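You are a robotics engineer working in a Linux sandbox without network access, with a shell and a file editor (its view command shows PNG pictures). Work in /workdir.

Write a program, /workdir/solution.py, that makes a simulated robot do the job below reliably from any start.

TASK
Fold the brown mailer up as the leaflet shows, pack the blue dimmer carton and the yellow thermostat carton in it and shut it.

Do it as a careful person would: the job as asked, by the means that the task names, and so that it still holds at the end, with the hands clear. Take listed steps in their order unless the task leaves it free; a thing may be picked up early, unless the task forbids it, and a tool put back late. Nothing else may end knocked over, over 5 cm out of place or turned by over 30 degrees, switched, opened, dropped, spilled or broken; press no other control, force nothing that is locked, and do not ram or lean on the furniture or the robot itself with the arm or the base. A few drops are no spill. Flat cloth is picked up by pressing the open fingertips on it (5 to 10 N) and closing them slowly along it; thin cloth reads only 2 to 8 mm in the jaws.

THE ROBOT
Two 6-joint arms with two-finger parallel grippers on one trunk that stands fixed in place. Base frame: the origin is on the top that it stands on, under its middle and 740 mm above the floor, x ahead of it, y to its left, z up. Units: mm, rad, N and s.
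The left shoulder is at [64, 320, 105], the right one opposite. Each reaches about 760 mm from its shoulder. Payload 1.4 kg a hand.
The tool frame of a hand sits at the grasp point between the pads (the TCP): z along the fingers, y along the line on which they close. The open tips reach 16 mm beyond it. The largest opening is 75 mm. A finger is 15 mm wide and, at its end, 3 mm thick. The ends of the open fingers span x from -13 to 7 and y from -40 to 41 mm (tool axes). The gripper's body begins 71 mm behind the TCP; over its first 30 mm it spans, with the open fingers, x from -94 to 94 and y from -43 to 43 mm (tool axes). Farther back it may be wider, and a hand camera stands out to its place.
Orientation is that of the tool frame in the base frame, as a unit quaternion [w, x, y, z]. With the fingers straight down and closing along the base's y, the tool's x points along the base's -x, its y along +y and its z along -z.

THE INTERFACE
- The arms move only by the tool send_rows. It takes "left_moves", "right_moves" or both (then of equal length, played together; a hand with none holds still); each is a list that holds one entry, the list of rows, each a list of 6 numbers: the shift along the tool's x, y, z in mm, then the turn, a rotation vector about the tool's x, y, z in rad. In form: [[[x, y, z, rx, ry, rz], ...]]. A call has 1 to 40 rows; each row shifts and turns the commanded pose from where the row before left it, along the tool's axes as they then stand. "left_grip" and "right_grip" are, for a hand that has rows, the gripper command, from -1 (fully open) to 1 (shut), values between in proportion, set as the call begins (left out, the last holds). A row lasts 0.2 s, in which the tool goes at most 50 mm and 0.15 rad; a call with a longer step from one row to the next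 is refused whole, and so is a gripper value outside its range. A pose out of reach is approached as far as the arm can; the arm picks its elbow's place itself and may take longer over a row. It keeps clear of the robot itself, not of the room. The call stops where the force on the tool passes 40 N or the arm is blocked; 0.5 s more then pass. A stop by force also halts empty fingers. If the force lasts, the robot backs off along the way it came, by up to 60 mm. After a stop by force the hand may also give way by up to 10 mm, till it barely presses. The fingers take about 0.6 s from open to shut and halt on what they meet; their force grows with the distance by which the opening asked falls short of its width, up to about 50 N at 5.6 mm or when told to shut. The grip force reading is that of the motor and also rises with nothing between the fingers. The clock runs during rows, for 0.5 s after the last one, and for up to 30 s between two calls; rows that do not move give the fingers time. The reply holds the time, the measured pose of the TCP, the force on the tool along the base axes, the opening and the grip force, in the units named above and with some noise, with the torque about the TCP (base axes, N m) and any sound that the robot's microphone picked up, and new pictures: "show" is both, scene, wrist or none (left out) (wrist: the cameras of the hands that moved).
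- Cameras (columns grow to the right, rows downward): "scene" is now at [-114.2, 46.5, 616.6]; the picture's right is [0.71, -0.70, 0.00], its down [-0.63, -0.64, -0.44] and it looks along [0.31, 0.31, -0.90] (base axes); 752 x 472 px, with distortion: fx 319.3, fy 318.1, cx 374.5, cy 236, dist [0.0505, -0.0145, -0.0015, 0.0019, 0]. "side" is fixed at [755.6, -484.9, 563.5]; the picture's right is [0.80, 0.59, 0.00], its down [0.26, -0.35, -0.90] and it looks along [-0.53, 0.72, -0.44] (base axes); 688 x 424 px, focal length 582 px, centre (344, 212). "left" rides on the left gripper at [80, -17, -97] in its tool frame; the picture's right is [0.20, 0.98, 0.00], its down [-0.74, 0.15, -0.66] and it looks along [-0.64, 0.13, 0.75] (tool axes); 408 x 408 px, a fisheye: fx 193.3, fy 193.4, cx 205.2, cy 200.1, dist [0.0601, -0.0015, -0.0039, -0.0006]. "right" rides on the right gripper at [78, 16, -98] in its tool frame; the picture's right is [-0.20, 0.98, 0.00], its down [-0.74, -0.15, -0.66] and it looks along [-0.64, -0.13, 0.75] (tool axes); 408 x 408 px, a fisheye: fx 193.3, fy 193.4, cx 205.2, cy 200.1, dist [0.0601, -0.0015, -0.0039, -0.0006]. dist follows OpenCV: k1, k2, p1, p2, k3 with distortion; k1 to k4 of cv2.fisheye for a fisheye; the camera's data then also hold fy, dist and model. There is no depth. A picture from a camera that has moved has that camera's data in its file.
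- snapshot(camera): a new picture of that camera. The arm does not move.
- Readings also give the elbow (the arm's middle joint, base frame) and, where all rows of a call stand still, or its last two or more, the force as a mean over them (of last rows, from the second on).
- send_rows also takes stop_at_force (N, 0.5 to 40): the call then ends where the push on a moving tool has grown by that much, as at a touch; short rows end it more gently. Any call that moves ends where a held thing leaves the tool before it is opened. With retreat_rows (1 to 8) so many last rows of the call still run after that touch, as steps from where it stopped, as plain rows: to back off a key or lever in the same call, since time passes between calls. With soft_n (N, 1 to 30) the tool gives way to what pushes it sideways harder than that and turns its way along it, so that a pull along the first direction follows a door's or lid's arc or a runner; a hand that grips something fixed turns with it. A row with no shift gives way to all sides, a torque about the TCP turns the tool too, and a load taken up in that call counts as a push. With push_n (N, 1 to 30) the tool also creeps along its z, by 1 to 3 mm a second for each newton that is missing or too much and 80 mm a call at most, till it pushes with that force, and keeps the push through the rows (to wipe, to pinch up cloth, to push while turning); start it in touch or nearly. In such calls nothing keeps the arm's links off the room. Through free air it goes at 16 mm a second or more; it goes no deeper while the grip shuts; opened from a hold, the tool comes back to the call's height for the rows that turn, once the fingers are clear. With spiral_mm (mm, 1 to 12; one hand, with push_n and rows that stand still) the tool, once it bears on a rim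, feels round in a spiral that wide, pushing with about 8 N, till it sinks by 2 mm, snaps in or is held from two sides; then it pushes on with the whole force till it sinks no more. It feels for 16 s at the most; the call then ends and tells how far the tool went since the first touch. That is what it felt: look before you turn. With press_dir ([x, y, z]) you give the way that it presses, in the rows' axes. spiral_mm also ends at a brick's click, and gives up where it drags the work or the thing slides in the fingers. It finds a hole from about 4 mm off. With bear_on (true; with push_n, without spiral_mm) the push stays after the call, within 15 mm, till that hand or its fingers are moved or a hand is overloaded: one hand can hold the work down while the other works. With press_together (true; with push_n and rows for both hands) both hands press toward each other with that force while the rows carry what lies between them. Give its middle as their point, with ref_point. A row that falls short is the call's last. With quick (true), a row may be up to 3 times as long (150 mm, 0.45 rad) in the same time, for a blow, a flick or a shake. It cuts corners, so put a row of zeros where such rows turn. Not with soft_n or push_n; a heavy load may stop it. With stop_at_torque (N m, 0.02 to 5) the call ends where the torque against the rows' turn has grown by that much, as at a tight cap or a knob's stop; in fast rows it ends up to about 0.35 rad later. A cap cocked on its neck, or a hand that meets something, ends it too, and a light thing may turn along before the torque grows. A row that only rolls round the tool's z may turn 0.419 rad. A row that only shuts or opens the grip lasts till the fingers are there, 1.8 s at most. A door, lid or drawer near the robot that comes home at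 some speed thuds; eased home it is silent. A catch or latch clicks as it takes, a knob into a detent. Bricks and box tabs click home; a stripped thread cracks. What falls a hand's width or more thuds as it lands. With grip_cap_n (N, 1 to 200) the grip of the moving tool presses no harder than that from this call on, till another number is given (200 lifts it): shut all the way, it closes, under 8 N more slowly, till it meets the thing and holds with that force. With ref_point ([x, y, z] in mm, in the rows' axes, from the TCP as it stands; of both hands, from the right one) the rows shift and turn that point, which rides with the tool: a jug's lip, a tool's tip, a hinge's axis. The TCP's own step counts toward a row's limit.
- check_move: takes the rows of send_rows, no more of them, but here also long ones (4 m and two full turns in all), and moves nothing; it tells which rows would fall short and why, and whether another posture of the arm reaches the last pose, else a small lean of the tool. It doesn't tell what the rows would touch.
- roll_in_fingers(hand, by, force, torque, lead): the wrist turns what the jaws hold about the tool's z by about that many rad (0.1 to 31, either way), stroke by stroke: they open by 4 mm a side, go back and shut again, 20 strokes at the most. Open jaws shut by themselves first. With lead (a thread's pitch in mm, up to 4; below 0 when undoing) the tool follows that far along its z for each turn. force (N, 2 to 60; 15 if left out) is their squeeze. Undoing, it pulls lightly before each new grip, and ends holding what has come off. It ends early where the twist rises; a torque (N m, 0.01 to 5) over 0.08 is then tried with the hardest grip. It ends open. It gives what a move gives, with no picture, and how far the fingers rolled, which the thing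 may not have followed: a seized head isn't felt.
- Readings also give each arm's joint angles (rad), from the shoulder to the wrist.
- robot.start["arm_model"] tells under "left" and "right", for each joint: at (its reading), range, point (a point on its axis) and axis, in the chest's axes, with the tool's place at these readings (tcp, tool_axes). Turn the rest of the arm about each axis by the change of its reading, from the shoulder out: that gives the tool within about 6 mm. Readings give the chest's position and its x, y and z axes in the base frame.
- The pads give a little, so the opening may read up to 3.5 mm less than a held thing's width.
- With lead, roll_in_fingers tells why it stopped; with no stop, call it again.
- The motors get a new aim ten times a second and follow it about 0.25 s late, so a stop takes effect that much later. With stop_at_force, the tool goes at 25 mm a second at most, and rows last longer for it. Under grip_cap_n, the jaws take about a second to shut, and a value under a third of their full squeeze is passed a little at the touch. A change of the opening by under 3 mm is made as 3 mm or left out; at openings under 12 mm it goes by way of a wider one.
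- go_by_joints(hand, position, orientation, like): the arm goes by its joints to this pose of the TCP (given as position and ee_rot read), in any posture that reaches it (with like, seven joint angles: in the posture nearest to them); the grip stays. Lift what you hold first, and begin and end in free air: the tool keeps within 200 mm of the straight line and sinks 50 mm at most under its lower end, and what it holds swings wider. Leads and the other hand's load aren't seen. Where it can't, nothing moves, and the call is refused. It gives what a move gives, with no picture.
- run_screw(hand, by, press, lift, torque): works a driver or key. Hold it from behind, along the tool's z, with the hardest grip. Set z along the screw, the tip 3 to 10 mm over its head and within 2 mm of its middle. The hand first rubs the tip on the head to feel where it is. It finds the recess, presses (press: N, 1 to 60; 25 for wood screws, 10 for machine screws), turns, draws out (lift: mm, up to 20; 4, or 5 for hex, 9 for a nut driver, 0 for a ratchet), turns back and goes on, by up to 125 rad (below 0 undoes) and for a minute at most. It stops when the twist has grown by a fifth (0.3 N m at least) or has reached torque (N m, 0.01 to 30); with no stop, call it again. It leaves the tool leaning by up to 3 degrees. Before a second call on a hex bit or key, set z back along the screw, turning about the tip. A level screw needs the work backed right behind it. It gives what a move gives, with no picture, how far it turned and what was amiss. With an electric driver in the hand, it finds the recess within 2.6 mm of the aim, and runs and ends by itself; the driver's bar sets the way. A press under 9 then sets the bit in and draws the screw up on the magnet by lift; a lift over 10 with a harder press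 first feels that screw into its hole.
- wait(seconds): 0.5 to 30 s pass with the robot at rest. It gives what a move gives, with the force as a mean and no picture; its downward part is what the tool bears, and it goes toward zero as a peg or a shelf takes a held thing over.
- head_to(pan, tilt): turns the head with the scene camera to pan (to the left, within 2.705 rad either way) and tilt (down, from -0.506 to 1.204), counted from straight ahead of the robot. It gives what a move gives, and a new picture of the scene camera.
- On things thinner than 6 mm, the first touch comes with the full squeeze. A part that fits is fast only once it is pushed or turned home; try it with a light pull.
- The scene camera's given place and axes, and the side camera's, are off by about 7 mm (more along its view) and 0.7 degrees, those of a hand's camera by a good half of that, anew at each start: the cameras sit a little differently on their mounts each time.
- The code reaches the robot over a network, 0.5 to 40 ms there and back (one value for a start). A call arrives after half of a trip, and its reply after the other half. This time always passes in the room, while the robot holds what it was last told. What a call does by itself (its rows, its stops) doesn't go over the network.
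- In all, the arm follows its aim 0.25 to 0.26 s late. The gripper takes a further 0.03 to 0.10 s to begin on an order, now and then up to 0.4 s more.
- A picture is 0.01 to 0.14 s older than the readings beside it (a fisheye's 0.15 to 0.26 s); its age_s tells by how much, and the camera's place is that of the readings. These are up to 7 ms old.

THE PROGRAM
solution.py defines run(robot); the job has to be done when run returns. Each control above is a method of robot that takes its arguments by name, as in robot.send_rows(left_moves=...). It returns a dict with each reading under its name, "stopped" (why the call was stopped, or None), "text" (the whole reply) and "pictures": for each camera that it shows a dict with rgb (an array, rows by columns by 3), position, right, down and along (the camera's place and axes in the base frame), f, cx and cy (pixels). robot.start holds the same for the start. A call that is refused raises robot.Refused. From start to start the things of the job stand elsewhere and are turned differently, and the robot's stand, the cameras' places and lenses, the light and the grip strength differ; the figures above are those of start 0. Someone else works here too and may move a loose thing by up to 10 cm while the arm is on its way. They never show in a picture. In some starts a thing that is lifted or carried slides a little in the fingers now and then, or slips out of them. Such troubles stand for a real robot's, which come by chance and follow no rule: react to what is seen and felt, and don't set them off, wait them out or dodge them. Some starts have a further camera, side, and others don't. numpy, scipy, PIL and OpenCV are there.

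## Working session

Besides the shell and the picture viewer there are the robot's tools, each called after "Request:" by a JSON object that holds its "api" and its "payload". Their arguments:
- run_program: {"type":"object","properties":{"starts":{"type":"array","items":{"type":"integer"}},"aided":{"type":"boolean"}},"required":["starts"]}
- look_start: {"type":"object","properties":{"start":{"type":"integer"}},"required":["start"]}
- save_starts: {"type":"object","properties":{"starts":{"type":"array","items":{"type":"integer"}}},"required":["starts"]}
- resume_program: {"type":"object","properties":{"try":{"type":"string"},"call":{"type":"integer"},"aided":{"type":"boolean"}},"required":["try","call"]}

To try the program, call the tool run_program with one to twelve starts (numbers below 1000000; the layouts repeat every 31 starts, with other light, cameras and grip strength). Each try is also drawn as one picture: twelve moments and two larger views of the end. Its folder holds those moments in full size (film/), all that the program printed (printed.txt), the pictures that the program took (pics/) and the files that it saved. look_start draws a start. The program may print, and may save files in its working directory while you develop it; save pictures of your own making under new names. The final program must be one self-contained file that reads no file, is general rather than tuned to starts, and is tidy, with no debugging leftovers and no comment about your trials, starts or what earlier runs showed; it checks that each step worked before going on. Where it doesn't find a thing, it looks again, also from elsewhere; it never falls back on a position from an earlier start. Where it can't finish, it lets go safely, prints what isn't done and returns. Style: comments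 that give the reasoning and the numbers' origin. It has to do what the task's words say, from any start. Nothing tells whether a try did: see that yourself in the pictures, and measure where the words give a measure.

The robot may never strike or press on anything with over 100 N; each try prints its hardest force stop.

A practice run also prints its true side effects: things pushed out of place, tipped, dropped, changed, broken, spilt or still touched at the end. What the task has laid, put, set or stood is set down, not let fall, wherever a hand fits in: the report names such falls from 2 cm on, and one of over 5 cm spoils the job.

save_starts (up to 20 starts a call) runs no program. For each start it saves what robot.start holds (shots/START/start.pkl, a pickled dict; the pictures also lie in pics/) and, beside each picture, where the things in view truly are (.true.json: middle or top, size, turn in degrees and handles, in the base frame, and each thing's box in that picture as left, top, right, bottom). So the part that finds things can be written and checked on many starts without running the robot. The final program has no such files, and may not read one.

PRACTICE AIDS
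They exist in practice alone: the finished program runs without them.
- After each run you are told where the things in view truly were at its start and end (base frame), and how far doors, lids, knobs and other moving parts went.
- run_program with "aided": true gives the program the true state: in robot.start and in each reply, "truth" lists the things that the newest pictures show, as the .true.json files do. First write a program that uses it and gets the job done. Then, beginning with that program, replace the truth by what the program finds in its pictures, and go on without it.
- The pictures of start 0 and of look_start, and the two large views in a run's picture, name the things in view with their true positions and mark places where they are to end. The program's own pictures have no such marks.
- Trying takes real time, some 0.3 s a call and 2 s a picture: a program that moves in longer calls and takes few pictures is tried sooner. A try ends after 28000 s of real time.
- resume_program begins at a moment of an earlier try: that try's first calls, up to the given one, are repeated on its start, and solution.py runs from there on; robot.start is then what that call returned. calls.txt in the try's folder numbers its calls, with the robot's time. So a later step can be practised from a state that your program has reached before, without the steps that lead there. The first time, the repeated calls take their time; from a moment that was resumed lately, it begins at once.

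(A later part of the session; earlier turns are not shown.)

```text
truly, parts that move: brown mailer left lid wing turns from 90 (shut) to 0 (open) degrees: 0 at the start, 0 to 0.2 on the way, 0.2 at the end; brown mailer left back ear turns from 90 (shut) to 0 (open) degrees: 0 at the start, -1.6 to 0.1 on the way, 0.1 at the end; brown mailer left inner wall turns from 90 (shut) to 0 (open) degrees: 0 at the start, 0 to 0 on the way, -0 at the end; brown mailer left wall top turns from 90 (shut) to 0 (open) degrees: 0 at the start, 0 to 1 on the way, 1 at the end; brown mailer left outer wall turns from 90 (shut) to 0 (open) degrees: -0 at the start, -0 to 3.7 on the way, 0.3 at the end; brown mailer lid turns from 90 (shut) to 0 (open) degrees: -0 at the start, -0.3 to 5 on the way, 0.2 at the end; brown mailer tuck flap turns from 90 (shut) to 0 (open) degrees: -0 at the start, -0 to 1.5 on the way, 1.4 at the end; brown mailer right inner wall turns from 90 (shut) to 0 (open) degrees: 0 at the start, -0.2 to 0.2 on the way, -0 at the end
Not done: raise the back wall; raise the front wall; fold the right ears in; fold the left ears in; crease the right side wall; crease the left side wall; roll the right side wall over; roll the left side wall over; pack the blue dimmer carton; pack the yellow thermostat carton; fold the wings and the tuck; lower the lid; tuck the lid in; press the lid shut

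start 22: the program ran to its end; ended at 588 s after 229 calls; force stops 1, the hardest at 44 N; side effects: none; picture: runs/084_start22/film.png
truly, at the start (base frame, mm): brown mailer middle [154.0, 117.0, 2.0], turned -105.0 degrees; blue dimmer carton middle [244.0, -169.0, 19.0], turned -150.0 degrees; brown mailer inside top [158.0, 116.0, 3.0], turned -105.0 degrees; yellow thermostat carton middle [290.0, -246.0, 17.0], turned -150.0 degrees; brown mailer left lid wing middle [355.0, 173.0, 2.0], turned to 0.0 degrees (shut 90.0, open 0.0); order board middle [266.0, -206.0, 4.0], turned -150.0 degrees; brown mailer left back ear middle [270.0, 207.0, 2.0], turned to 0.0 degrees (shut 90.0, open 0.0); brown mailer left inner wall middle [204.0, 305.0, 2.0], turned to 0.0 degrees (shut 90.0, open 0.0); brown mailer left wall top middle [195.0, 272.0, 2.0], turned to 0.0 degrees (shut 90.0, open 0.0); mailer leaflet middle [569.0, 110.0, 133.0], turned -108.0 degrees; brown mailer left outer wall middle [186.0, 238.0, 2.0], turned to -0.0 degrees (shut 90.0, open 0.0); brown mailer lid middle [327.0, 71.0, 2.0], turned to -0.0 degrees (shut 90.0, open 0.0); brown mailer tuck flap middle [409.0, 49.0, 2.0], turned to -0.0 degrees (shut 90.0, open 0.0); brown mailer back wall middle [241.0, 94.0, 2.0], turned to -0.0 degrees (shut 90.0, open 0.0); brown mailer right lid wing middle [301.0, -31.0, 2.0], turned to 0.0 degrees (shut 90.0, open 0.0); brown mailer left front ear middle [97.0, 253.0, 2.0], turned to -0.0 degrees (shut 90.0, open 0.0)
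truly, at the end (base frame, mm): brown mailer middle [223.0, 117.0, 2.0], turned -15.0 degrees; blue dimmer carton middle [244.0, -169.0, 19.0], turned -150.0 degrees; brown mailer inside top [224.0, 121.0, 3.0], turned -15.0 degrees; yellow thermostat carton middle [290.0, -246.0, 17.0], turned -150.0 degrees; brown mailer tuck flap middle [292.0, 373.0, 2.0], turned to -0.0 degrees (shut 90.0, open 0.0); order board middle [266.0, -206.0, 4.0], turned -150.0 degrees; brown mailer left lid wing middle [169.0, 319.0, 2.0], turned to 0.2 degrees (shut 90.0, open 0.0); brown mailer lid middle [270.0, 291.0, 2.0], turned to 0.0 degrees (shut 90.0, open 0.0); brown mailer left back ear middle [134.0, 234.0, 2.0], turned to 0.2 degrees (shut 90.0, open 0.0); brown mailer back wall middle [247.0, 205.0, 2.0], turned to -0.0 degrees (shut 90.0, open 0.0); brown mailer right lid wing middle [372.0, 264.0, 2.0], turned to 0.3 degrees (shut 90.0, open 0.0); brown mailer right back ear middle [359.0, 173.0, 2.0], turned to 0.3 degrees (shut 90.0, open 0.0); brown mailer left outer wall middle [103.0, 150.0, 2.0], turned to 0.0 degrees (shut 90.0, open 0.0); brown mailer left wall top middle [69.0, 159.0, 2.0], turned to -0.0 degrees (shut 90.0, open 0.0); brown mailer left inner wall middle [36.0, 168.0, 2.0], turned to -0.0 degrees (shut 90.0, open 0.0); brown mailer right front ear middle [312.0, 1.0, 2.0], turned to 0.1 degrees (shut 90.0, open 0.0)
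truly, parts that move: brown mailer left lid wing turns from 90 (shut) to 0 (open) degrees: 0 at the start, 0 to 0.2 on the way, 0.2 at the end; brown mailer left back ear turns from 90 (shut) to 0 (open) degrees: 0 at the start, 0 to 0.2 on the way, 0.2 at the end; brown mailer left inner wall turns from 90 (shut) to 0 (open) degrees: 0 at the start, 0 to 0 on the way, -0 at the end; brown mailer left wall top turns from 90 (shut) to 0 (open) degrees: 0 at the start, 0 to 0 on the way, -0 at the end; brown mailer left outer wall turns from 90 (shut) to 0 (open) degrees: -0 at the start, -0 to 0.1 on the way, 0 at the end; brown mailer lid turns from 90 (shut) to 0 (open) degrees: -0 at the start, -0 to 0.1 on the way, 0 at the end; brown mailer tuck flap turns from 90 (shut) to 0 (open) degrees: -0 at the start, -0 to 0.1 on the way, -0 at the end; brown mailer back wall turns from 90 (shut) to 0 (open) degrees: -0 at the start, -0 to 0.1 on the way, -0 at the end
Not done: raise the back wall; raise the front wall; fold the right ears in; fold the left ears in; crease the right side wall; crease the left side wall; roll the right side wall over; roll the left side wall over; pack the blue dimmer carton; pack the yellow thermostat carton; fold the wings and the tuck; lower the lid; tuck the lid in; press the lid shut

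start 15: the program ran to its end; ended at 218 s after 80 calls; force stops 0; side effects: none; picture: runs/084_start15/film.png
truly, at the start (base frame, mm): brown mailer middle [178.0, -177.0, 2.0], turned 59.0 degrees; blue dimmer carton middle [385.0, 104.0, 19.0], turned -125.0 degrees; brown mailer inside top [175.0, -175.0, 3.0], turned 59.0 degrees; yellow thermostat carton middle [458.0, 52.0, 17.0], turned -125.0 degrees; order board middle [420.0, 79.0, 4.0], turned -125.0 degrees; brown mailer front wall middle [255.0, -224.0, 2.0], turned to 0.0 degrees (shut 90.0, open 0.0); brown mailer right front ear middle [315.0, -125.0, 2.0], turned to -0.0 degrees (shut 90.0, open 0.0); brown mailer left front ear middle [194.0, -323.0, 2.0], turned to -0.0 degrees (shut 90.0, open 0.0); brown mailer right inner wall middle [279.0, -12.0, 2.0], turned to 0.0 degrees (shut 90.0, open 0.0); brown mailer right outer wall middle [243.0, -71.0, 2.0], turned to -0.0 degrees (shut 90.0, open 0.0); brown mailer left outer wall middle [113.0, -284.0, 2.0], turned to -0.0 degrees (shut 90.0, open 0.0); brown mailer right wall top middle [261.0, -41.0, 2.0], turned to 0.0 degrees (shut 90.0, open 0.0); brown mailer left wall top middle [95.0, -314.0, 2.0], turned to 0.0 degrees (shut 90.0, open 0.0); brown mailer left inner wall middle [77.0, -343.0, 2.0], turned to 0.0 degrees (shut 90.0, open 0.0); brown mailer back wall middle [101.0, -130.0, 2.0], turned to -0.0 degrees (shut 90.0, open 0.0); brown mailer right back ear middle [163.0, -32.0, 2.0], turned to 0.0 degrees (shut 90.0, open 0.0)
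truly, at the end (base frame, mm): brown mailer middle [178.0, -177.0, 2.0], turned 59.0 degrees; blue dimmer carton middle [385.0, 104.0, 19.0], turned -125.0 degrees; brown mailer inside top [175.0, -175.0, 3.0], turned 59.0 degrees; yellow thermostat carton middle [458.0, 52.0, 17.0], turned -125.0 degrees; brown mailer left front ear middle [194.0, -323.0, 2.0], turned to -0.0 degrees (shut 90.0, open 0.0); brown mailer left inner wall middle [77.0, -343.0, 2.0], turned to 0.0 degrees (shut 90.0, open 0.0); brown mailer left wall top middle [95.0, -314.0, 2.0], turned to 0.0 degrees (shut 90.0, open 0.0); brown mailer left outer wall middle [113.0, -284.0, 2.0], turned to -0.0 degrees (shut 90.0, open 0.0); brown mailer front wall middle [255.0, -224.0, 2.0], turned to 0.0 degrees (shut 90.0, open 0.0); brown mailer left back ear middle [41.0, -230.0, 2.0], turned to 0.0 degrees (shut 90.0, open 0.0); brown mailer back wall middle [101.0, -130.0, 2.0], turned to -0.0 degrees (shut 90.0, open 0.0); brown mailer right front ear middle [315.0, -125.0, 2.0], turned to -0.0 degrees (shut 90.0, open 0.0); brown mailer left lid wing middle [-31.0, -173.0, 2.0], turned to 0.0 degrees (shut 90.0, open 0.0); order board middle [420.0, 79.0, 4.0], turned -125.0 degrees; brown mailer right outer wall middle [243.0, -71.0, 2.0], turned to -0.0 degrees (shut 90.0, open 0.0); brown mailer right inner wall middle [279.0, -12.0, 2.0], turned to 0.0 degrees (shut 90.0, open 0.0)
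truly, parts that move: brown mailer front wall turns from 90 (shut) to 0 (open) degrees: 0 at the start, 0 to 0 on the way, 0 at the end; brown mailer right front ear turns from 90 (shut) to 0 (open) degrees: -0 at the start, -0 to -0 on the way, -0 at the end; brown mailer left front ear turns from 90 (shut) to 0 (open) degrees: -0 at the start, -0 to -0 on the way, -0 at the end; brown mailer right inner wall turns from 90 (shut) to 0 (open) degrees: 0 at the start, 0 to 0 on the way, 0 at the end; brown mailer right outer wall turns from 90 (shut) to 0 (open) degrees: -0 at the start, -0 to -0 on the way, -0 at the end; brown mailer left outer wall turns from 90 (shut) to 0 (open) degrees: -0 at the start, -0 to -0 on the way, -0 at the end; brown mailer right wall top turns from 90 (shut) to 0 (open) degrees: 0 at the start, 0 to 0 on the way, 0 at the end; brown mailer left wall top turns from 90 (shut) to 0 (open) degrees: 0 at the start, 0 to 0 on the way, 0 at the end
Not done: find the mailer

start 3: the program ran to its end; ended at 572 s after 220 calls; force stops 0; side effects: none; picture: runs/084_start3/film.png
truly, at the start (base frame, mm): brown mailer middle [200.0, -86.0, 2.0], turned 121.0 degrees; blue dimmer carton middle [177.0, 238.0, 19.0], turned -86.0 degrees; brown mailer inside top [197.0, -88.0, 3.0], turned 121.0 degrees; yellow thermostat carton middle [267.0, 244.0, 17.0], turned -86.0 degrees; brown mailer left inner wall middle [300.0, -253.0, 2.0], turned to 0.0 degrees (shut 90.0, open 0.0); brown mailer left wall top middle [282.0, -223.0, 2.0], turned to 0.0 degrees (shut 90.0, open 0.0); brown mailer left front ear middle [336.0, -140.0, 2.0], turned to -0.0 degrees (shut 90.0, open 0.0); brown mailer left outer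 wall middle [264.0, -194.0, 2.0], turned to -0.0 degrees (shut 90.0, open 0.0); order board middle [220.0, 241.0, 4.0], turned -86.0 degrees; brown mailer left back ear middle [183.0, -232.0, 2.0], turned to 0.0 degrees (shut 90.0, open 0.0); brown mailer front wall middle [278.0, -40.0, 2.0], turned to 0.0 degrees (shut 90.0, open 0.0); brown mailer right front ear middle [218.0, 59.0, 2.0], turned to -0.0 degrees (shut 90.0, open 0.0); brown mailer left lid wing middle [99.0, -269.0, 2.0], turned to 0.0 degrees (shut 90.0, open 0.0); brown mailer back wall middle [122.0, -132.0, 2.0], turned to -0.0 degrees (shut 90.0, open 0.0); brown mailer right inner wall middle [101.0, 81.0, 2.0], turned to 0.0 degrees (shut 90.0, open 0.0); brown mailer right wall top middle [119.0, 51.0, 2.0], turned to 0.0 degrees (shut 90.0, open 0.0)
truly, at the end (base frame, mm): brown mailer middle [299.0, -60.0, 2.0], turned -91.0 degrees; blue dimmer carton middle [177.0, 238.0, 19.0], turned -86.0 degrees; brown mailer inside top [303.0, -60.0, 3.0], turned -91.0 degrees; yellow thermostat carton middle [267.0, 244.0, 17.0], turned -86.0 degrees; order board middle [220.0, 241.0, 4.0], turned -86.0 degrees; brown mailer right inner wall middle [296.0, -254.0, 2.0], turned to -0.0 degrees (shut 90.0, open 0.0); brown mailer right wall top middle [296.0, -220.0, 2.0], turned to -0.0 degrees (shut 90.0, open 0.0); brown mailer right front ear middle [222.0, -170.0, 31.0], turned to -35.3 degrees (shut 90.0, open 0.0); brown mailer right outer wall middle [297.0, -185.0, 2.0], turned to 0.1 degrees (shut 90.0, open 0.0); brown mailer right lid wing middle [367.0, -167.0, 122.0], turned to -0.0 degrees (shut 90.0, open 0.0); brown mailer right back ear middle [375.0, -172.0, 30.0], turned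 to -37.9 degrees (shut 90.0, open 0.0); brown mailer left inner wall middle [303.0, 134.0, 2.0], turned to -0.0 degrees (shut 90.0, open 0.0); brown mailer left wall top middle [302.0, 99.0, 2.0], turned to 0.0 degrees (shut 90.0, open 0.0); brown mailer front wall middle [239.0, -59.0, 33.0], turned to 88.3 degrees (shut 90.0, open 0.0); brown mailer left front ear middle [226.0, 52.0, 31.0], turned to -35.3 degrees (shut 90.0, open 0.0); brown mailer left outer wall middle [302.0, 65.0, 2.0], turned to 0.2 degrees (shut 90.0, open 0.0)
truly, parts that move: brown mailer left inner wall turns from 90 (shut) to 0 (open) degrees: 0 at the start, 0 to 0 on the way, -0 at the end; brown mailer left wall top turns from 90 (shut) to 0 (open) degrees: 0 at the start, 0 to 0 on the way, 0 at the end; brown mailer left front ear turns from 90 (shut) to 0 (open) degrees: -0 at the start, -66.5 to 0.1 on the way, -35.3 at the end; brown mailer left outer wall turns from 90 (shut) to 0 (open) degrees: -0 at the start, -0.2 to 2.3 on the way, 0.2 at the end; brown mailer left back ear turns from 90 (shut) to 0 (open) degrees: 0 at the start, -75.5 to 0.3 on the way, -37.9 at the end; brown mailer front wall turns from 90 (shut) to 0 (open) degrees: 0 at the start, 0 to 157.5 on the way, 88.3 at the end; brown mailer right front ear turns from 90 (shut) to 0 (open) degrees: -0 at the start, -66.5 to 0.3 on the way, -35.3 at the end; brown mailer left lid wing turns from 90 (shut) to 0 (open) degrees: 0 at the start, -0.3 to 0.1 on the way, -0.3 at the end
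Not done: fold the left ears in; fold the right ears in; crease the left side wall; crease the right side wall; roll the left side wall over; roll the right side wall over; pack the blue dimmer carton; pack the yellow thermostat carton; fold the wings and the tuck; lower the lid; tuck the lid in; press the lid shut

start 11: the program ran to its end; ended at 1008 s after 429 calls; force stops 1, the hardest at 42 N; side effects: none; picture: runs/084_start11/film.png
truly, at the start (base frame, mm): brown mailer middle [239.0, 215.0, 2.0], turned 95.0 degrees; blue dimmer carton middle [122.0, 601.0, 19.0], turned 165.0 degrees; brown mailer inside top [235.0, 215.0, 3.0], turned 95.0 degrees; yellow thermostat carton middle [98.0, 514.0, 17.0], turned 165.0 degrees; brown mailer right front ear middle [318.0, 338.0, 2.0], turned to -0.0 degrees (shut 90.0, open 0.0); brown mailer front wall middle [329.0, 223.0, 2.0], turned to 0.0 degrees (shut 90.0, open 0.0); brown mailer right outer wall middle [228.0, 340.0, 2.0], turned to -0.0 degrees (shut 90.0, open 0.0); brown mailer right wall top middle [225.0, 374.0, 2.0], turned to 0.0 degrees (shut 90.0, open 0.0); brown mailer left front ear middle [338.0, 107.0, 2.0], turned to -0.0 degrees (shut 90.0, open 0.0); brown mailer right inner wall middle [222.0, 408.0, 2.0], turned to 0.0 degrees (shut 90.0, open 0.0); brown mailer left outer wall middle [249.0, 90.0, 2.0], turned to -0.0 degrees (shut 90.0, open 0.0); brown mailer right back ear middle [140.0, 323.0, 2.0], turned to 0.0 degrees (shut 90.0, open 0.0); brown mailer back wall middle [148.0, 207.0, 2.0], turned to -0.0 degrees (shut 90.0, open 0.0); brown mailer left wall top middle [252.0, 56.0, 2.0], turned to 0.0 degrees (shut 90.0, open 0.0); brown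 mailer left inner wall middle [255.0, 22.0, 2.0], turned to 0.0 degrees (shut 90.0, open 0.0); brown mailer left back ear middle [160.0, 92.0, 2.0], turned to 0.0 degrees (shut 90.0, open 0.0)
truly, at the end (base frame, mm): brown mailer middle [306.0, 45.0, 2.0], turned -92.0 degrees; brown mailer inside top [310.0, 45.0, 3.0], turned -92.0 degrees; brown mailer left inner wall middle [313.0, 220.0, 49.0], turned to 15.7 degrees (shut 90.0, open 0.0); brown mailer left wall top middle [312.0, 202.0, 20.0], turned to 28.7 degrees (shut 90.0, open 0.0); order board middle [110.0, 559.0, 4.0], turned 165.0 degrees; brown mailer left outer wall middle [311.0, 169.0, 10.0], turned to 14.7 degrees (shut 90.0, open 0.0); brown mailer left front ear middle [277.0, 139.0, 31.0], turned to 84.9 degrees (shut 90.0, open 0.0); brown mailer left lid wing middle [368.0, 149.0, 123.0], turned to 0.9 degrees (shut 90.0, open 0.0); brown mailer left back ear middle [342.0, 137.0, 31.0], turned to 82.5 degrees (shut 90.0, open 0.0); brown mailer right wall top middle [301.0, -88.0, 54.0], turned to 24.2 degrees (shut 90.0, open 0.0); brown mailer right inner wall middle [302.0, -62.0, 74.0], turned to 71.2 degrees (shut 90.0, open 0.0); brown mailer right outer wall middle [302.0, -67.0, 26.0], turned to 51.6 degrees (shut 90.0, open 0.0); brown mailer right lid wing middle [360.0, -62.0, 123.0], turned to -0.5 degrees (shut 90.0, open 0.0); brown mailer front wall middle [248.0, 48.0, 33.0], turned to 91.5 degrees (shut 90.0, open 0.0); brown mailer right front ear middle [271.0, -44.0, 31.0], turned to 88.0 degrees (shut 90.0, open 0.0); brown mailer right back ear middle [335.0, -47.0, 31.0], turned to 87.5 degrees (shut 90.0, open 0.0)
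truly, parts that move: brown mailer right front ear turns from 90 (shut) to 0 (open) degrees: -0 at the start, -69.3 to 156 on the way, 88 at the end; brown mailer front wall turns from 90 (shut) to 0 (open) degrees: 0 at the start, -0.1 to 158.4 on the way, 91.5 at the end; brown mailer right outer wall turns from 90 (shut) to 0 (open) degrees: -0 at the start, -0 to 90.5 on the way, 51.6 at the end; brown mailer right wall top turns from 90 (shut) to 0 (open) degrees: 0 at the start, -1.3 to 91 on the way, 24.2 at the end; brown mailer left front ear turns from 90 (shut) to 0 (open) degrees: -0 at the start, -69.3 to 149.9 on the way, 84.9 at the end; brown mailer right inner wall turns from 90 (shut) to 0 (open) degrees: 0 at the start, 0 to 122.4 on the way, 71.2 at the end; brown mailer left outer wall turns from 90 (shut) to 0 (open) degrees: -0 at the start, -1.5 to 47.3 on the way, 14.7 at the end; brown mailer right back ear turns from 90 (shut) to 0 (open) degrees: 0 at the start, -75.5 to 144 on the way, 87.5 at the end
Not done: roll the right side wall over; roll the left side wall over; pack the blue dimmer carton; pack the yellow thermostat carton; fold the wings and the tuck; lower the lid; tuck the lid in; press the lid shut

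start 25: the program ran to its end; ended at 948 s after 417 calls; force stops 0; side effects: none; picture: runs/084_start25/film.png
truly, at the start (base frame, mm): brown mailer middle [231.0, 165.0, 2.0], turned 88.0 degrees; blue dimmer carton middle [104.0, 461.0, 19.0], turned 91.0 degrees; brown mailer inside top [227.0, 165.0, 3.0], turned 88.0 degrees; yellow thermostat carton middle [14.0, 459.0, 17.0], turned 91.0 degrees; brown mailer right front ear middle [324.0, 278.0, 2.0], turned to -0.0 degrees (shut 90.0, open 0.0); brown mailer front wall middle [322.0, 162.0, 2.0], turned to 0.0 degrees (shut 90.0, open 0.0); brown mailer right outer wall middle [236.0, 290.0, 2.0], turned to -0.0 degrees (shut 90.0, open 0.0); brown mailer right wall top middle [237.0, 325.0, 2.0], turned to 0.0 degrees (shut 90.0, open 0.0); brown mailer right inner wall middle [238.0, 359.0, 2.0], turned to 0.0 degrees (shut 90.0, open 0.0); brown mailer right back ear middle [146.0, 284.0, 2.0], turned to 0.0 degrees (shut 90.0, open 0.0); brown mailer left front ear middle [317.0, 46.0, 2.0], turned to -0.0 degrees (shut 90.0, open 0.0); brown mailer back wall middle [141.0, 168.0, 2.0], turned to -0.0 degrees (shut 90.0, open 0.0); brown mailer left outer wall middle [227.0, 40.0, 2.0], turned to -0.0 degrees (shut 90.0, open 0.0); brown mailer left inner wall middle [225.0, -29.0, 2.0], turned to 0.0 degrees (shut 90.0, open 0.0); brown mailer left wall top middle [226.0, 5.0, 2.0], turned to 0.0 degrees (shut 90.0, open 0.0); brown mailer right lid wing middle [55.0, 276.0, 2.0], turned to 0.0 degrees (shut 90.0, open 0.0)
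truly, at the end (base frame, mm): brown mailer middle [288.0, -30.0, 2.0], turned -90.0 degrees; blue dimmer carton middle [104.0, 461.0, 19.0], turned 91.0 degrees; brown mailer inside top [292.0, -30.0, 3.0], turned -90.0 degrees; yellow thermostat carton middle [14.0, 459.0, 17.0], turned 91.0 degrees; order board middle [61.0, 460.0, 4.0], turned 91.0 degrees; brown mailer right wall top middle [288.0, -166.0, 52.0], turned to 42.3 degrees (shut 90.0, open 0.0); brown mailer right inner wall middle [288.0, -139.0, 69.0], turned to 62.3 degrees (shut 90.0, open 0.0); brown mailer right outer wall middle [288.0, -145.0, 25.0], turned to 47.7 degrees (shut 90.0, open 0.0); brown mailer right lid wing middle [354.0, -136.0, 122.0], turned to -1.5 degrees (shut 90.0, open 0.0); brown mailer right front ear middle [256.0, -122.0, 32.0], turned to 86.6 degrees (shut 90.0, open 0.0); brown mailer right back ear middle [322.0, -123.0, 33.0], turned to 84.6 degrees (shut 90.0, open 0.0); brown mailer left lid wing middle [353.0, 75.0, 123.0], turned to 0.2 degrees (shut 90.0, open 0.0); brown mailer left wall top middle [288.0, 60.0, 65.0], turned to 83.1 degrees (shut 90.0, open 0.0); brown mailer left front ear middle [256.0, 60.0, 32.0], turned to 89.5 degrees (shut 90.0, open 0.0); brown mailer left outer wall middle [288.0, 63.0, 33.0], turned to 89.6 degrees (shut 90.0, open 0.0); brown mailer left inner wall middle [288.0, 56.0, 34.0], turned to 96.2 degrees (shut 90.0, open 0.0)
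truly, parts that move: brown mailer right front ear turns from 90 (shut) to 0 (open) degrees: -0 at the start, -68.3 to 149.7 on the way, 86.6 at the end; brown mailer front wall turns from 90 (shut) to 0 (open) degrees: 0 at the start, 0 to 158.2 on the way, 90 at the end; brown mailer right outer wall turns from 90 (shut) to 0 (open) degrees: -0 at the start, -1.5 to 90.4 on the way, 47.7 at the end; brown mailer right wall top turns from 90 (shut) to 0 (open) degrees: 0 at the start, -0.1 to 77.9 on the way, 42.3 at the end; brown mailer right inner wall turns from 90 (shut) to 0 (open) degrees: 0 at the start, 0 to 109.3 on the way, 62.3 at the end; brown mailer right back ear turns from 90 (shut) to 0 (open) degrees: 0 at the start, -71.9 to 145.7 on the way, 84.6 at the end; brown mailer left front ear turns from 90 (shut) to 0 (open) degrees: -0 at the start, -68.3 to 151.5 on the way, 89.5 at the end; brown mailer back wall turns from 90 (shut) to 0 (open) degrees: -0 at the start, -0 to 160.9 on the way, 87.9 at the end
Not done: roll the right side wall over; pack the blue dimmer carton; pack the yellow thermostat carton; fold the wings and the tuck; lower the lid; tuck the lid in; press the lid shut

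start 4: the program ran to its end; ended at 872 s after 354 calls; force stops 1, the hardest at 40 N; side effects: none; picture: runs/084_start4/film.png
truly, at the start (base frame, mm): brown mailer middle [177.0, -83.0, 2.0], turned 110.0 degrees; blue dimmer carton middle [276.0, 244.0, 19.0], turned 122.0 degrees; brown mailer inside top [173.0, -84.0, 3.0], turned 110.0 degrees; yellow thermostat carton middle [200.0, 197.0, 17.0], turned 122.0 degrees; brown mailer left inner wall middle [242.0, -265.0, 2.0], turned to 0.0 degrees (shut 90.0, open 0.0); brown mailer left front ear middle [300.0, -162.0, 2.0], turned to -0.0 degrees (shut 90.0, open 0.0); order board middle [240.0, 221.0, 4.0], turned 122.0 degrees; brown mailer left wall top middle [230.0, -233.0, 2.0], turned to 0.0 degrees (shut 90.0, open 0.0); brown mailer left outer wall middle [218.0, -200.0, 2.0], turned to -0.0 degrees (shut 90.0, open 0.0); brown mailer left back ear middle [132.0, -222.0, 2.0], turned to 0.0 degrees (shut 90.0, open 0.0); brown mailer front wall middle [262.0, -52.0, 2.0], turned to 0.0 degrees (shut 90.0, open 0.0); brown mailer right front ear middle [222.0, 57.0, 2.0], turned to -0.0 degrees (shut 90.0, open 0.0); brown mailer right inner wall middle [112.0, 100.0, 2.0], turned to 0.0 degrees (shut 90.0, open 0.0); brown mailer right wall top middle [123.0, 68.0, 2.0], turned to 0.0 degrees (shut 90.0, open 0.0); brown mailer back wall middle [91.0, -113.0, 2.0], turned to -0.0 degrees (shut 90.0, open 0.0); brown mailer left lid wing middle [42.0, -242.0, 2.0], turned to 0.0 degrees (shut 90.0, open 0.0)
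truly, at the end (base frame, mm): brown mailer middle [326.0, -83.0, 2.0], turned -101.0 degrees; blue dimmer carton middle [276.0, 244.0, 19.0], turned 122.0 degrees; brown mailer inside top [330.0, -83.0, 3.0], turned -101.0 degrees; yellow thermostat carton middle [200.0, 197.0, 17.0], turned 122.0 degrees; brown mailer right inner wall middle [290.0, -273.0, 2.0], turned to 0.1 degrees (shut 90.0, open 0.0); order board middle [240.0, 221.0, 4.0], turned 122.0 degrees; brown mailer right wall top middle [296.0, -240.0, 2.0], turned to 0.2 degrees (shut 90.0, open 0.0); brown mailer right outer wall middle [303.0, -206.0, 2.0], turned to 0.2 degrees (shut 90.0, open 0.0); brown mailer right front ear middle [257.0, -166.0, 41.0], turned to 79.8 degrees (shut 90.0, open 0.0); brown mailer right lid wing middle [394.0, -203.0, 119.0], turned to -0.2 degrees (shut 90.0, open 0.0); brown mailer right back ear middle [349.0, -183.0, 37.0], turned to 81.5 degrees (shut 90.0, open 0.0); brown mailer left inner wall middle [362.0, 108.0, 2.0], turned to 0.1 degrees (shut 90.0, open 0.0); brown mailer front wall middle [252.0, -69.0, 28.0], turned to 59.0 degrees (shut 90.0, open 0.0); brown mailer lid middle [413.0, -99.0, 118.0], turned to -0.5 degrees (shut 90.0, open 0.0); brown mailer back wall middle [392.0, -95.0, 32.0], turned to 75.9 degrees (shut 90.0, open 0.0); brown mailer tuck flap middle [435.0, -103.0, 201.0], turned to -1.0 degrees (shut 90.0, open 0.0)
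truly, parts that move: brown mailer left inner wall turns from 90 (shut) to 0 (open) degrees: 0 at the start, -0.6 to 15 on the way, 0.1 at the end; brown mailer left front ear turns from 90 (shut) to 0 (open) degrees: -0 at the start, -1.4 to 146.2 on the way, 81.3 at the end; brown mailer left wall top turns from 90 (shut) to 0 (open) degrees: 0 at the start, -0.7 to 14.1 on the way, -0.1 at the end; brown mailer left outer wall turns from 90 (shut) to 0 (open) degrees: -0 at the start, -0.6 to 3.1 on the way, 0.1 at the end; brown mailer left back ear turns from 90 (shut) to 0 (open) degrees: 0 at the start, -75 to 145.5 on the way, 80.8 at the end; brown mailer front wall turns from 90 (shut) to 0 (open) degrees: 0 at the start, 0 to 135.1 on the way, 59 at the end; brown mailer right front ear turns from 90 (shut) to 0 (open) degrees: -0 at the start, -1.4 to 144.1 on the way, 79.8 at the end; brown mailer right inner wall turns from 90 (shut) to 0 (open) degrees: 0 at the start, 0 to 0.2 on the way, 0.1 at the end
Not done: crease the left side wall; crease the right side wall; roll the left side wall over; roll the right side wall over; pack the blue dimmer carton; pack the yellow thermostat carton; fold the wings and the tuck; lower the lid; tuck the lid in; press the lid shut

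start 5: the program ran to its end; ended at 1079 s after 460 calls; force stops 2, the hardest at 41 N; side effects: none; picture: runs/084_start5/film.png
truly, at the start (base frame, mm): brown mailer middle [211.0, 176.0, 2.0], turned 97.0 degrees; blue dimmer carton middle [249.0, 595.0, 19.0], turned 123.0 degrees; brown mailer inside top [207.0, 175.0, 3.0], turned 97.0 degrees; yellow thermostat carton middle [173.0, 546.0, 17.0], turned 123.0 degrees; brown mailer right front ear middle [284.0, 302.0, 2.0], turned to -0.0 degrees (shut 90.0, open 0.0); brown mailer front wall middle [300.0, 187.0, 2.0], turned to 0.0 degrees (shut 90.0, open 0.0); brown mailer right outer wall middle [195.0, 300.0, 2.0], turned to -0.0 degrees (shut 90.0, open 0.0); brown mailer right wall top middle [191.0, 335.0, 2.0], turned to 0.0 degrees (shut 90.0, open 0.0); brown mailer right inner wall middle [186.0, 369.0, 2.0], turned to 0.0 degrees (shut 90.0, open 0.0); brown mailer left front ear middle [314.0, 72.0, 2.0], turned to -0.0 degrees (shut 90.0, open 0.0); brown mailer right back ear middle [108.0, 280.0, 2.0], turned to 0.0 degrees (shut 90.0, open 0.0); brown mailer left outer wall middle [226.0, 52.0, 2.0], turned to -0.0 degrees (shut 90.0, open 0.0); brown mailer back wall middle [121.0, 165.0, 2.0], turned to -0.0 degrees (shut 90.0, open 0.0); brown mailer left wall top middle [231.0, 17.0, 2.0], turned to 0.0 degrees (shut 90.0, open 0.0); brown mailer left inner wall middle [235.0, -17.0, 2.0], turned to 0.0 degrees (shut 90.0, open 0.0); order board middle [212.0, 571.0, 4.0], turned 123.0 degrees
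truly, at the end (base frame, mm): brown mailer middle [318.0, -49.0, 2.0], turned -93.0 degrees; blue dimmer carton middle [249.0, 595.0, 19.0], turned 123.0 degrees; brown mailer inside top [322.0, -49.0, 3.0], turned -93.0 degrees; yellow thermostat carton middle [173.0, 546.0, 17.0], turned 123.0 degrees; brown mailer right inner wall middle [309.0, -221.0, 54.0], turned to 35.2 degrees (shut 90.0, open 0.0); order board middle [212.0, 571.0, 4.0], turned 123.0 degrees; brown mailer right wall top middle [310.0, -204.0, 25.0], turned to 7.5 degrees (shut 90.0, open 0.0); brown mailer right outer wall middle [312.0, -172.0, 12.0], turned to 19.8 degrees (shut 90.0, open 0.0); brown mailer right front ear middle [279.0, -139.0, 33.0], turned to 84.8 degrees (shut 90.0, open 0.0); brown mailer right lid wing middle [385.0, -157.0, 121.0], turned to 0.0 degrees (shut 90.0, open 0.0); brown mailer right back ear middle [347.0, -144.0, 32.0], turned to 81.4 degrees (shut 90.0, open 0.0); brown mailer left wall top middle [325.0, 84.0, 54.0], turned to 40.3 degrees (shut 90.0, open 0.0); brown mailer left outer wall middle [324.0, 64.0, 26.0], turned to 51.6 degrees (shut 90.0, open 0.0); brown mailer left inner wall middle [324.0, 54.0, 67.0], turned to 71.1 degrees (shut 90.0, open 0.0); brown mailer left front ear middle [288.0, 46.0, 33.0], turned to 84.0 degrees (shut 90.0, open 0.0); brown mailer front wall middle [257.0, -45.0, 33.0], turned to 86.4 degrees (shut 90.0, open 0.0)
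truly, parts that move: brown mailer right front ear turns from 90 (shut) to 0 (open) degrees: -0 at the start, -29.4 to 151.3 on the way, 84.8 at the end; brown mailer front wall turns from 90 (shut) to 0 (open) degrees: 0 at the start, 0 to 147.5 on the way, 86.4 at the end; brown mailer right outer wall turns from 90 (shut) to 0 (open) degrees: -0 at the start, -0.1 to 57.8 on the way, 19.8 at the end; brown mailer right wall top turns from 90 (shut) to 0 (open) degrees: 0 at the start, -0.7 to 20.3 on the way, 7.5 at the end; brown mailer right inner wall turns from 90 (shut) to 0 (open) degrees: 0 at the start, 0 to 74.6 on the way, 35.2 at the end; brown mailer left front ear turns from 90 (shut) to 0 (open) degrees: -0 at the start, -29.4 to 148 on the way, 84 at the end; brown mailer right back ear turns from 90 (shut) to 0 (open) degrees: 0 at the start, -71.1 to 140.8 on the way, 81.4 at the end; brown mailer left outer wall turns from 90 (shut) to 0 (open) degrees: -0 at the start, -5.4 to 90.6 on the way, 51.6 at the end
Not done: roll the left side wall over; roll the right side wall over; pack the blue dimmer carton; pack the yellow thermostat carton; fold the wings and the tuck; lower the lid; tuck the lid in; press the lid shut

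start 6: the program ran to its end; ended at 1140 s after 475 calls; force stops 0; side effects: none; picture: runs/084_start6/film.png
truly, at the start (base frame, mm): brown mailer middle [277.0, 204.0, 2.0], turned 112.0 degrees; blue dimmer carton middle [164.0, 552.0, 19.0], turned 72.0 degrees; brown mailer inside top [273.0, 203.0, 3.0], turned 112.0 degrees; yellow thermostat carton middle [78.0, 579.0, 17.0], turned 72.0 degrees; brown mailer front wall middle [360.0, 238.0, 2.0], turned to 0.0 degrees (shut 90.0, open 0.0); brown mailer right front ear middle [316.0, 345.0, 2.0], turned to -0.0 degrees (shut 90.0, open 0.0); brown mailer left front ear middle [403.0, 130.0, 2.0], turned to -0.0 degrees (shut 90.0, open 0.0); brown mailer right outer wall middle [230.0, 320.0, 2.0], turned to -0.0 degrees (shut 90.0, open 0.0); brown mailer right wall top middle [217.0, 353.0, 2.0], turned to 0.0 degrees (shut 90.0, open 0.0); brown mailer right inner wall middle [204.0, 384.0, 2.0], turned to 0.0 degrees (shut 90.0, open 0.0); brown mailer left outer wall middle [323.0, 88.0, 2.0], turned to -0.0 degrees (shut 90.0, open 0.0); brown mailer back wall middle [192.0, 170.0, 2.0], turned to -0.0 degrees (shut 90.0, open 0.0); brown mailer right back ear middle [150.0, 279.0, 2.0], turned to 0.0 degrees (shut 90.0, open 0.0); brown mailer left wall top middle [336.0, 56.0, 2.0], turned to 0.0 degrees (shut 90.0, open 0.0); brown mailer left inner wall middle [349.0, 24.0, 2.0], turned to 0.0 degrees (shut 90.0, open 0.0); brown mailer left back ear middle [237.0, 63.0, 2.0], turned to 0.0 degrees (shut 90.0, open 0.0)
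truly, at the end (base frame, mm): brown mailer middle [321.0, 35.0, 2.0], turned -88.0 degrees; blue dimmer carton middle [332.0, 8.0, 14.0], turned 3.0 degrees; brown mailer inside top [325.0, 35.0, 3.0], turned -88.0 degrees; yellow thermostat carton middle [324.0, 73.0, 12.0], turned 4.0 degrees; order board middle [124.0, 581.0, 4.0], turned 70.0 degrees; brown mailer left wall top middle [317.0, 125.0, 65.0], turned to 86.6 degrees (shut 90.0, open 0.0); brown mailer left front ear middle [284.0, 124.0, 32.0], turned to 89.5 degrees (shut 90.0, open 0.0); brown mailer left outer wall middle [317.0, 129.0, 33.0], turned to 89.6 degrees (shut 90.0, open 0.0); brown mailer left inner wall middle [317.0, 122.0, 34.0], turned to 92.7 degrees (shut 90.0, open 0.0); brown mailer left lid wing middle [318.0, 113.0, 39.0], turned to 100.8 degrees (shut 90.0, open 0.0); brown mailer left back ear middle [349.0, 127.0, 31.0], turned to 89.5 degrees (shut 90.0, open 0.0); brown mailer right front ear middle [291.0, -56.0, 32.0], turned to 89.5 degrees (shut 90.0, open 0.0); brown mailer right wall top middle [324.0, -55.0, 65.0], turned to 82.8 degrees (shut 90.0, open 0.0); brown mailer right outer wall middle [325.0, -58.0, 33.0], turned to 89.6 degrees (shut 90.0, open 0.0); brown mailer right inner wall middle [324.0, -51.0, 34.0], turned to 96.5 degrees (shut 90.0, open 0.0); brown mailer right lid wing middle [325.0, -41.0, 39.0], turned to 103.1 degrees (shut 90.0, open 0.0)
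truly, parts that move: brown mailer front wall turns from 90 (shut) to 0 (open) degrees: 0 at the start, 0 to 153.8 on the way, 89.3 at the end; brown mailer right front ear turns from 90 (shut) to 0 (open) degrees: -0 at the start, -53.6 to 149.5 on the way, 89.5 at the end; brown mailer left front ear turns from 90 (shut) to 0 (open) degrees: -0 at the start, -53.6 to 148.2 on the way, 89.5 at the end; brown mailer right outer wall turns from 90 (shut) to 0 (open) degrees: -0 at the start, -0.1 to 90.4 on the way, 89.6 at the end; brown mailer right wall top turns from 90 (shut) to 0 (open) degrees: 0 at the start, 0 to 98.7 on the way, 82.8 at the end; brown mailer right inner wall turns from 90 (shut) to 0 (open) degrees: 0 at the start, 0 to 110.7 on the way, 96.5 at the end; brown mailer left outer wall turns from 90 (shut) to 0 (open) degrees: -0 at the start, -0.1 to 90.4 on the way, 89.6 at the end; brown mailer back wall turns from 90 (shut) to 0 (open) degrees: -0 at the start, -0 to 161.2 on the way, 91.1 at the end
The mailer is folded, packed and shut.

start 7: the program ran to its end; ended at 591 s after 242 calls; force stops 4, the hardest at 42 N; side effects: none; picture: runs/084_start7/film.png
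truly, at the start (base frame, mm): brown mailer middle [251.0, 238.0, 2.0], turned 75.0 degrees; blue dimmer carton middle [264.0, 589.0, 19.0], turned 120.0 degrees; brown mailer inside top [247.0, 239.0, 3.0], turned 75.0 degrees; yellow thermostat carton middle [186.0, 544.0, 17.0], turned 120.0 degrees; brown mailer right front ear middle [368.0, 326.0, 2.0], turned to -0.0 degrees (shut 90.0, open 0.0); brown mailer front wall middle [338.0, 214.0, 2.0], turned to 0.0 degrees (shut 90.0, open 0.0); brown mailer right outer wall middle [284.0, 358.0, 2.0], turned to -0.0 degrees (shut 90.0, open 0.0); brown mailer right wall top middle [294.0, 392.0, 2.0], turned to 0.0 degrees (shut 90.0, open 0.0); brown mailer right inner wall middle [303.0, 425.0, 2.0], turned to 0.0 degrees (shut 90.0, open 0.0); brown mailer left front ear middle [306.0, 102.0, 2.0], turned to -0.0 degrees (shut 90.0, open 0.0); brown mailer right back ear middle [196.0, 374.0, 2.0], turned to 0.0 degrees (shut 90.0, open 0.0); brown mailer back wall middle [164.0, 262.0, 2.0], turned to -0.0 degrees (shut 90.0, open 0.0); brown mailer left outer wall middle [218.0, 117.0, 2.0], turned to -0.0 degrees (shut 90.0, open 0.0); brown mailer left wall top middle [208.0, 84.0, 2.0], turned to 0.0 degrees (shut 90.0, open 0.0); brown mailer left back ear middle [134.0, 150.0, 2.0], turned to 0.0 degrees (shut 90.0, open 0.0); brown mailer right lid wing middle [105.0, 387.0, 2.0], turned to 0.0 degrees (shut 90.0, open 0.0)
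truly, at the end (base frame, mm): brown mailer middle [276.0, 3.0, 2.0], turned -170.0 degrees; blue dimmer carton middle [264.0, 589.0, 19.0], turned 120.0 degrees; brown mailer inside top [277.0, -1.0, 3.0], turned -170.0 degrees; yellow thermostat carton middle [186.0, 544.0, 17.0], turned 120.0 degrees; order board middle [227.0, 567.0, 4.0], turned 120.0 degrees; brown mailer right lid wing middle [188.0, -105.0, 119.0], turned to 0.2 degrees (shut 90.0, open 0.0); brown mailer tuck flap middle [296.0, -107.0, 200.0], turned to 0.2 degrees (shut 90.0, open 0.0); brown mailer lid middle [292.0, -86.0, 118.0], turned to 0.7 degrees (shut 90.0, open 0.0); brown mailer right back ear middle [174.0, -88.0, 29.0], turned to -9.6 degrees (shut 90.0, open 0.0); brown mailer front wall middle [264.0, 69.0, 32.0], turned to 75.6 degrees (shut 90.0, open 0.0); brown mailer back wall middle [288.0, -63.0, 32.0], turned to 74.6 degrees (shut 90.0, open 0.0); brown mailer left front ear middle [378.0, 89.0, 31.0], turned to -0.9 degrees (shut 90.0, open 0.0); brown mailer left lid wing middle [395.0, -68.0, 118.0], turned to -0.2 degrees (shut 90.0, open 0.0); brown mailer right front ear middle [150.0, 48.0, 31.0], turned to -0.9 degrees (shut 90.0, open 0.0); brown mailer left back ear middle [402.0, -47.0, 29.0], turned to -9.6 degrees (shut 90.0, open 0.0); brown mailer right outer wall middle [153.0, -19.0, 2.0], turned to 0.4 degrees (shut 90.0, open 0.0)
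truly, parts that move: brown mailer right front ear turns from 90 (shut) to 0 (open) degrees: -0 at the start, -0.9 to 0.3 on the way, -0.9 at the end; brown mailer front wall turns from 90 (shut) to 0 (open) degrees: 0 at the start, 0 to 134.4 on the way, 75.6 at the end; brown mailer right outer wall turns from 90 (shut) to 0 (open) degrees: -0 at the start, -0 to 3.3 on the way, 0.4 at the end; brown mailer right wall top turns from 90 (shut) to 0 (open) degrees: 0 at the start, -0.1 to 0 on the way, -0.1 at the end; brown mailer right inner wall turns from 90 (shut) to 0 (open) degrees: 0 at the start, 0 to 0.1 on the way, 0 at the end; brown mailer left front ear turns from 90 (shut) to 0 (open) degrees: -0 at the start, -0.9 to 0.4 on the way, -0.9 at the end; brown mailer right back ear turns from 90 (shut) to 0 (open) degrees: 0 at the start, -23.7 to 0.3 on the way, -9.6 at the end; brown mailer back wall turns from 90 (shut) to 0 (open) degrees: -0 at the start, -1.6 to 144.1 on the way, 74.6 at the end
Not done: raise the front wall; fold the left ears in; fold the right ears in; crease the left side wall; crease the right side wall; roll the left side wall over; roll the right side wall over; pack the blue dimmer carton; pack the yellow thermostat carton; fold the wings and the tuck; lower the lid; tuck the lid in; press the lid shut
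```

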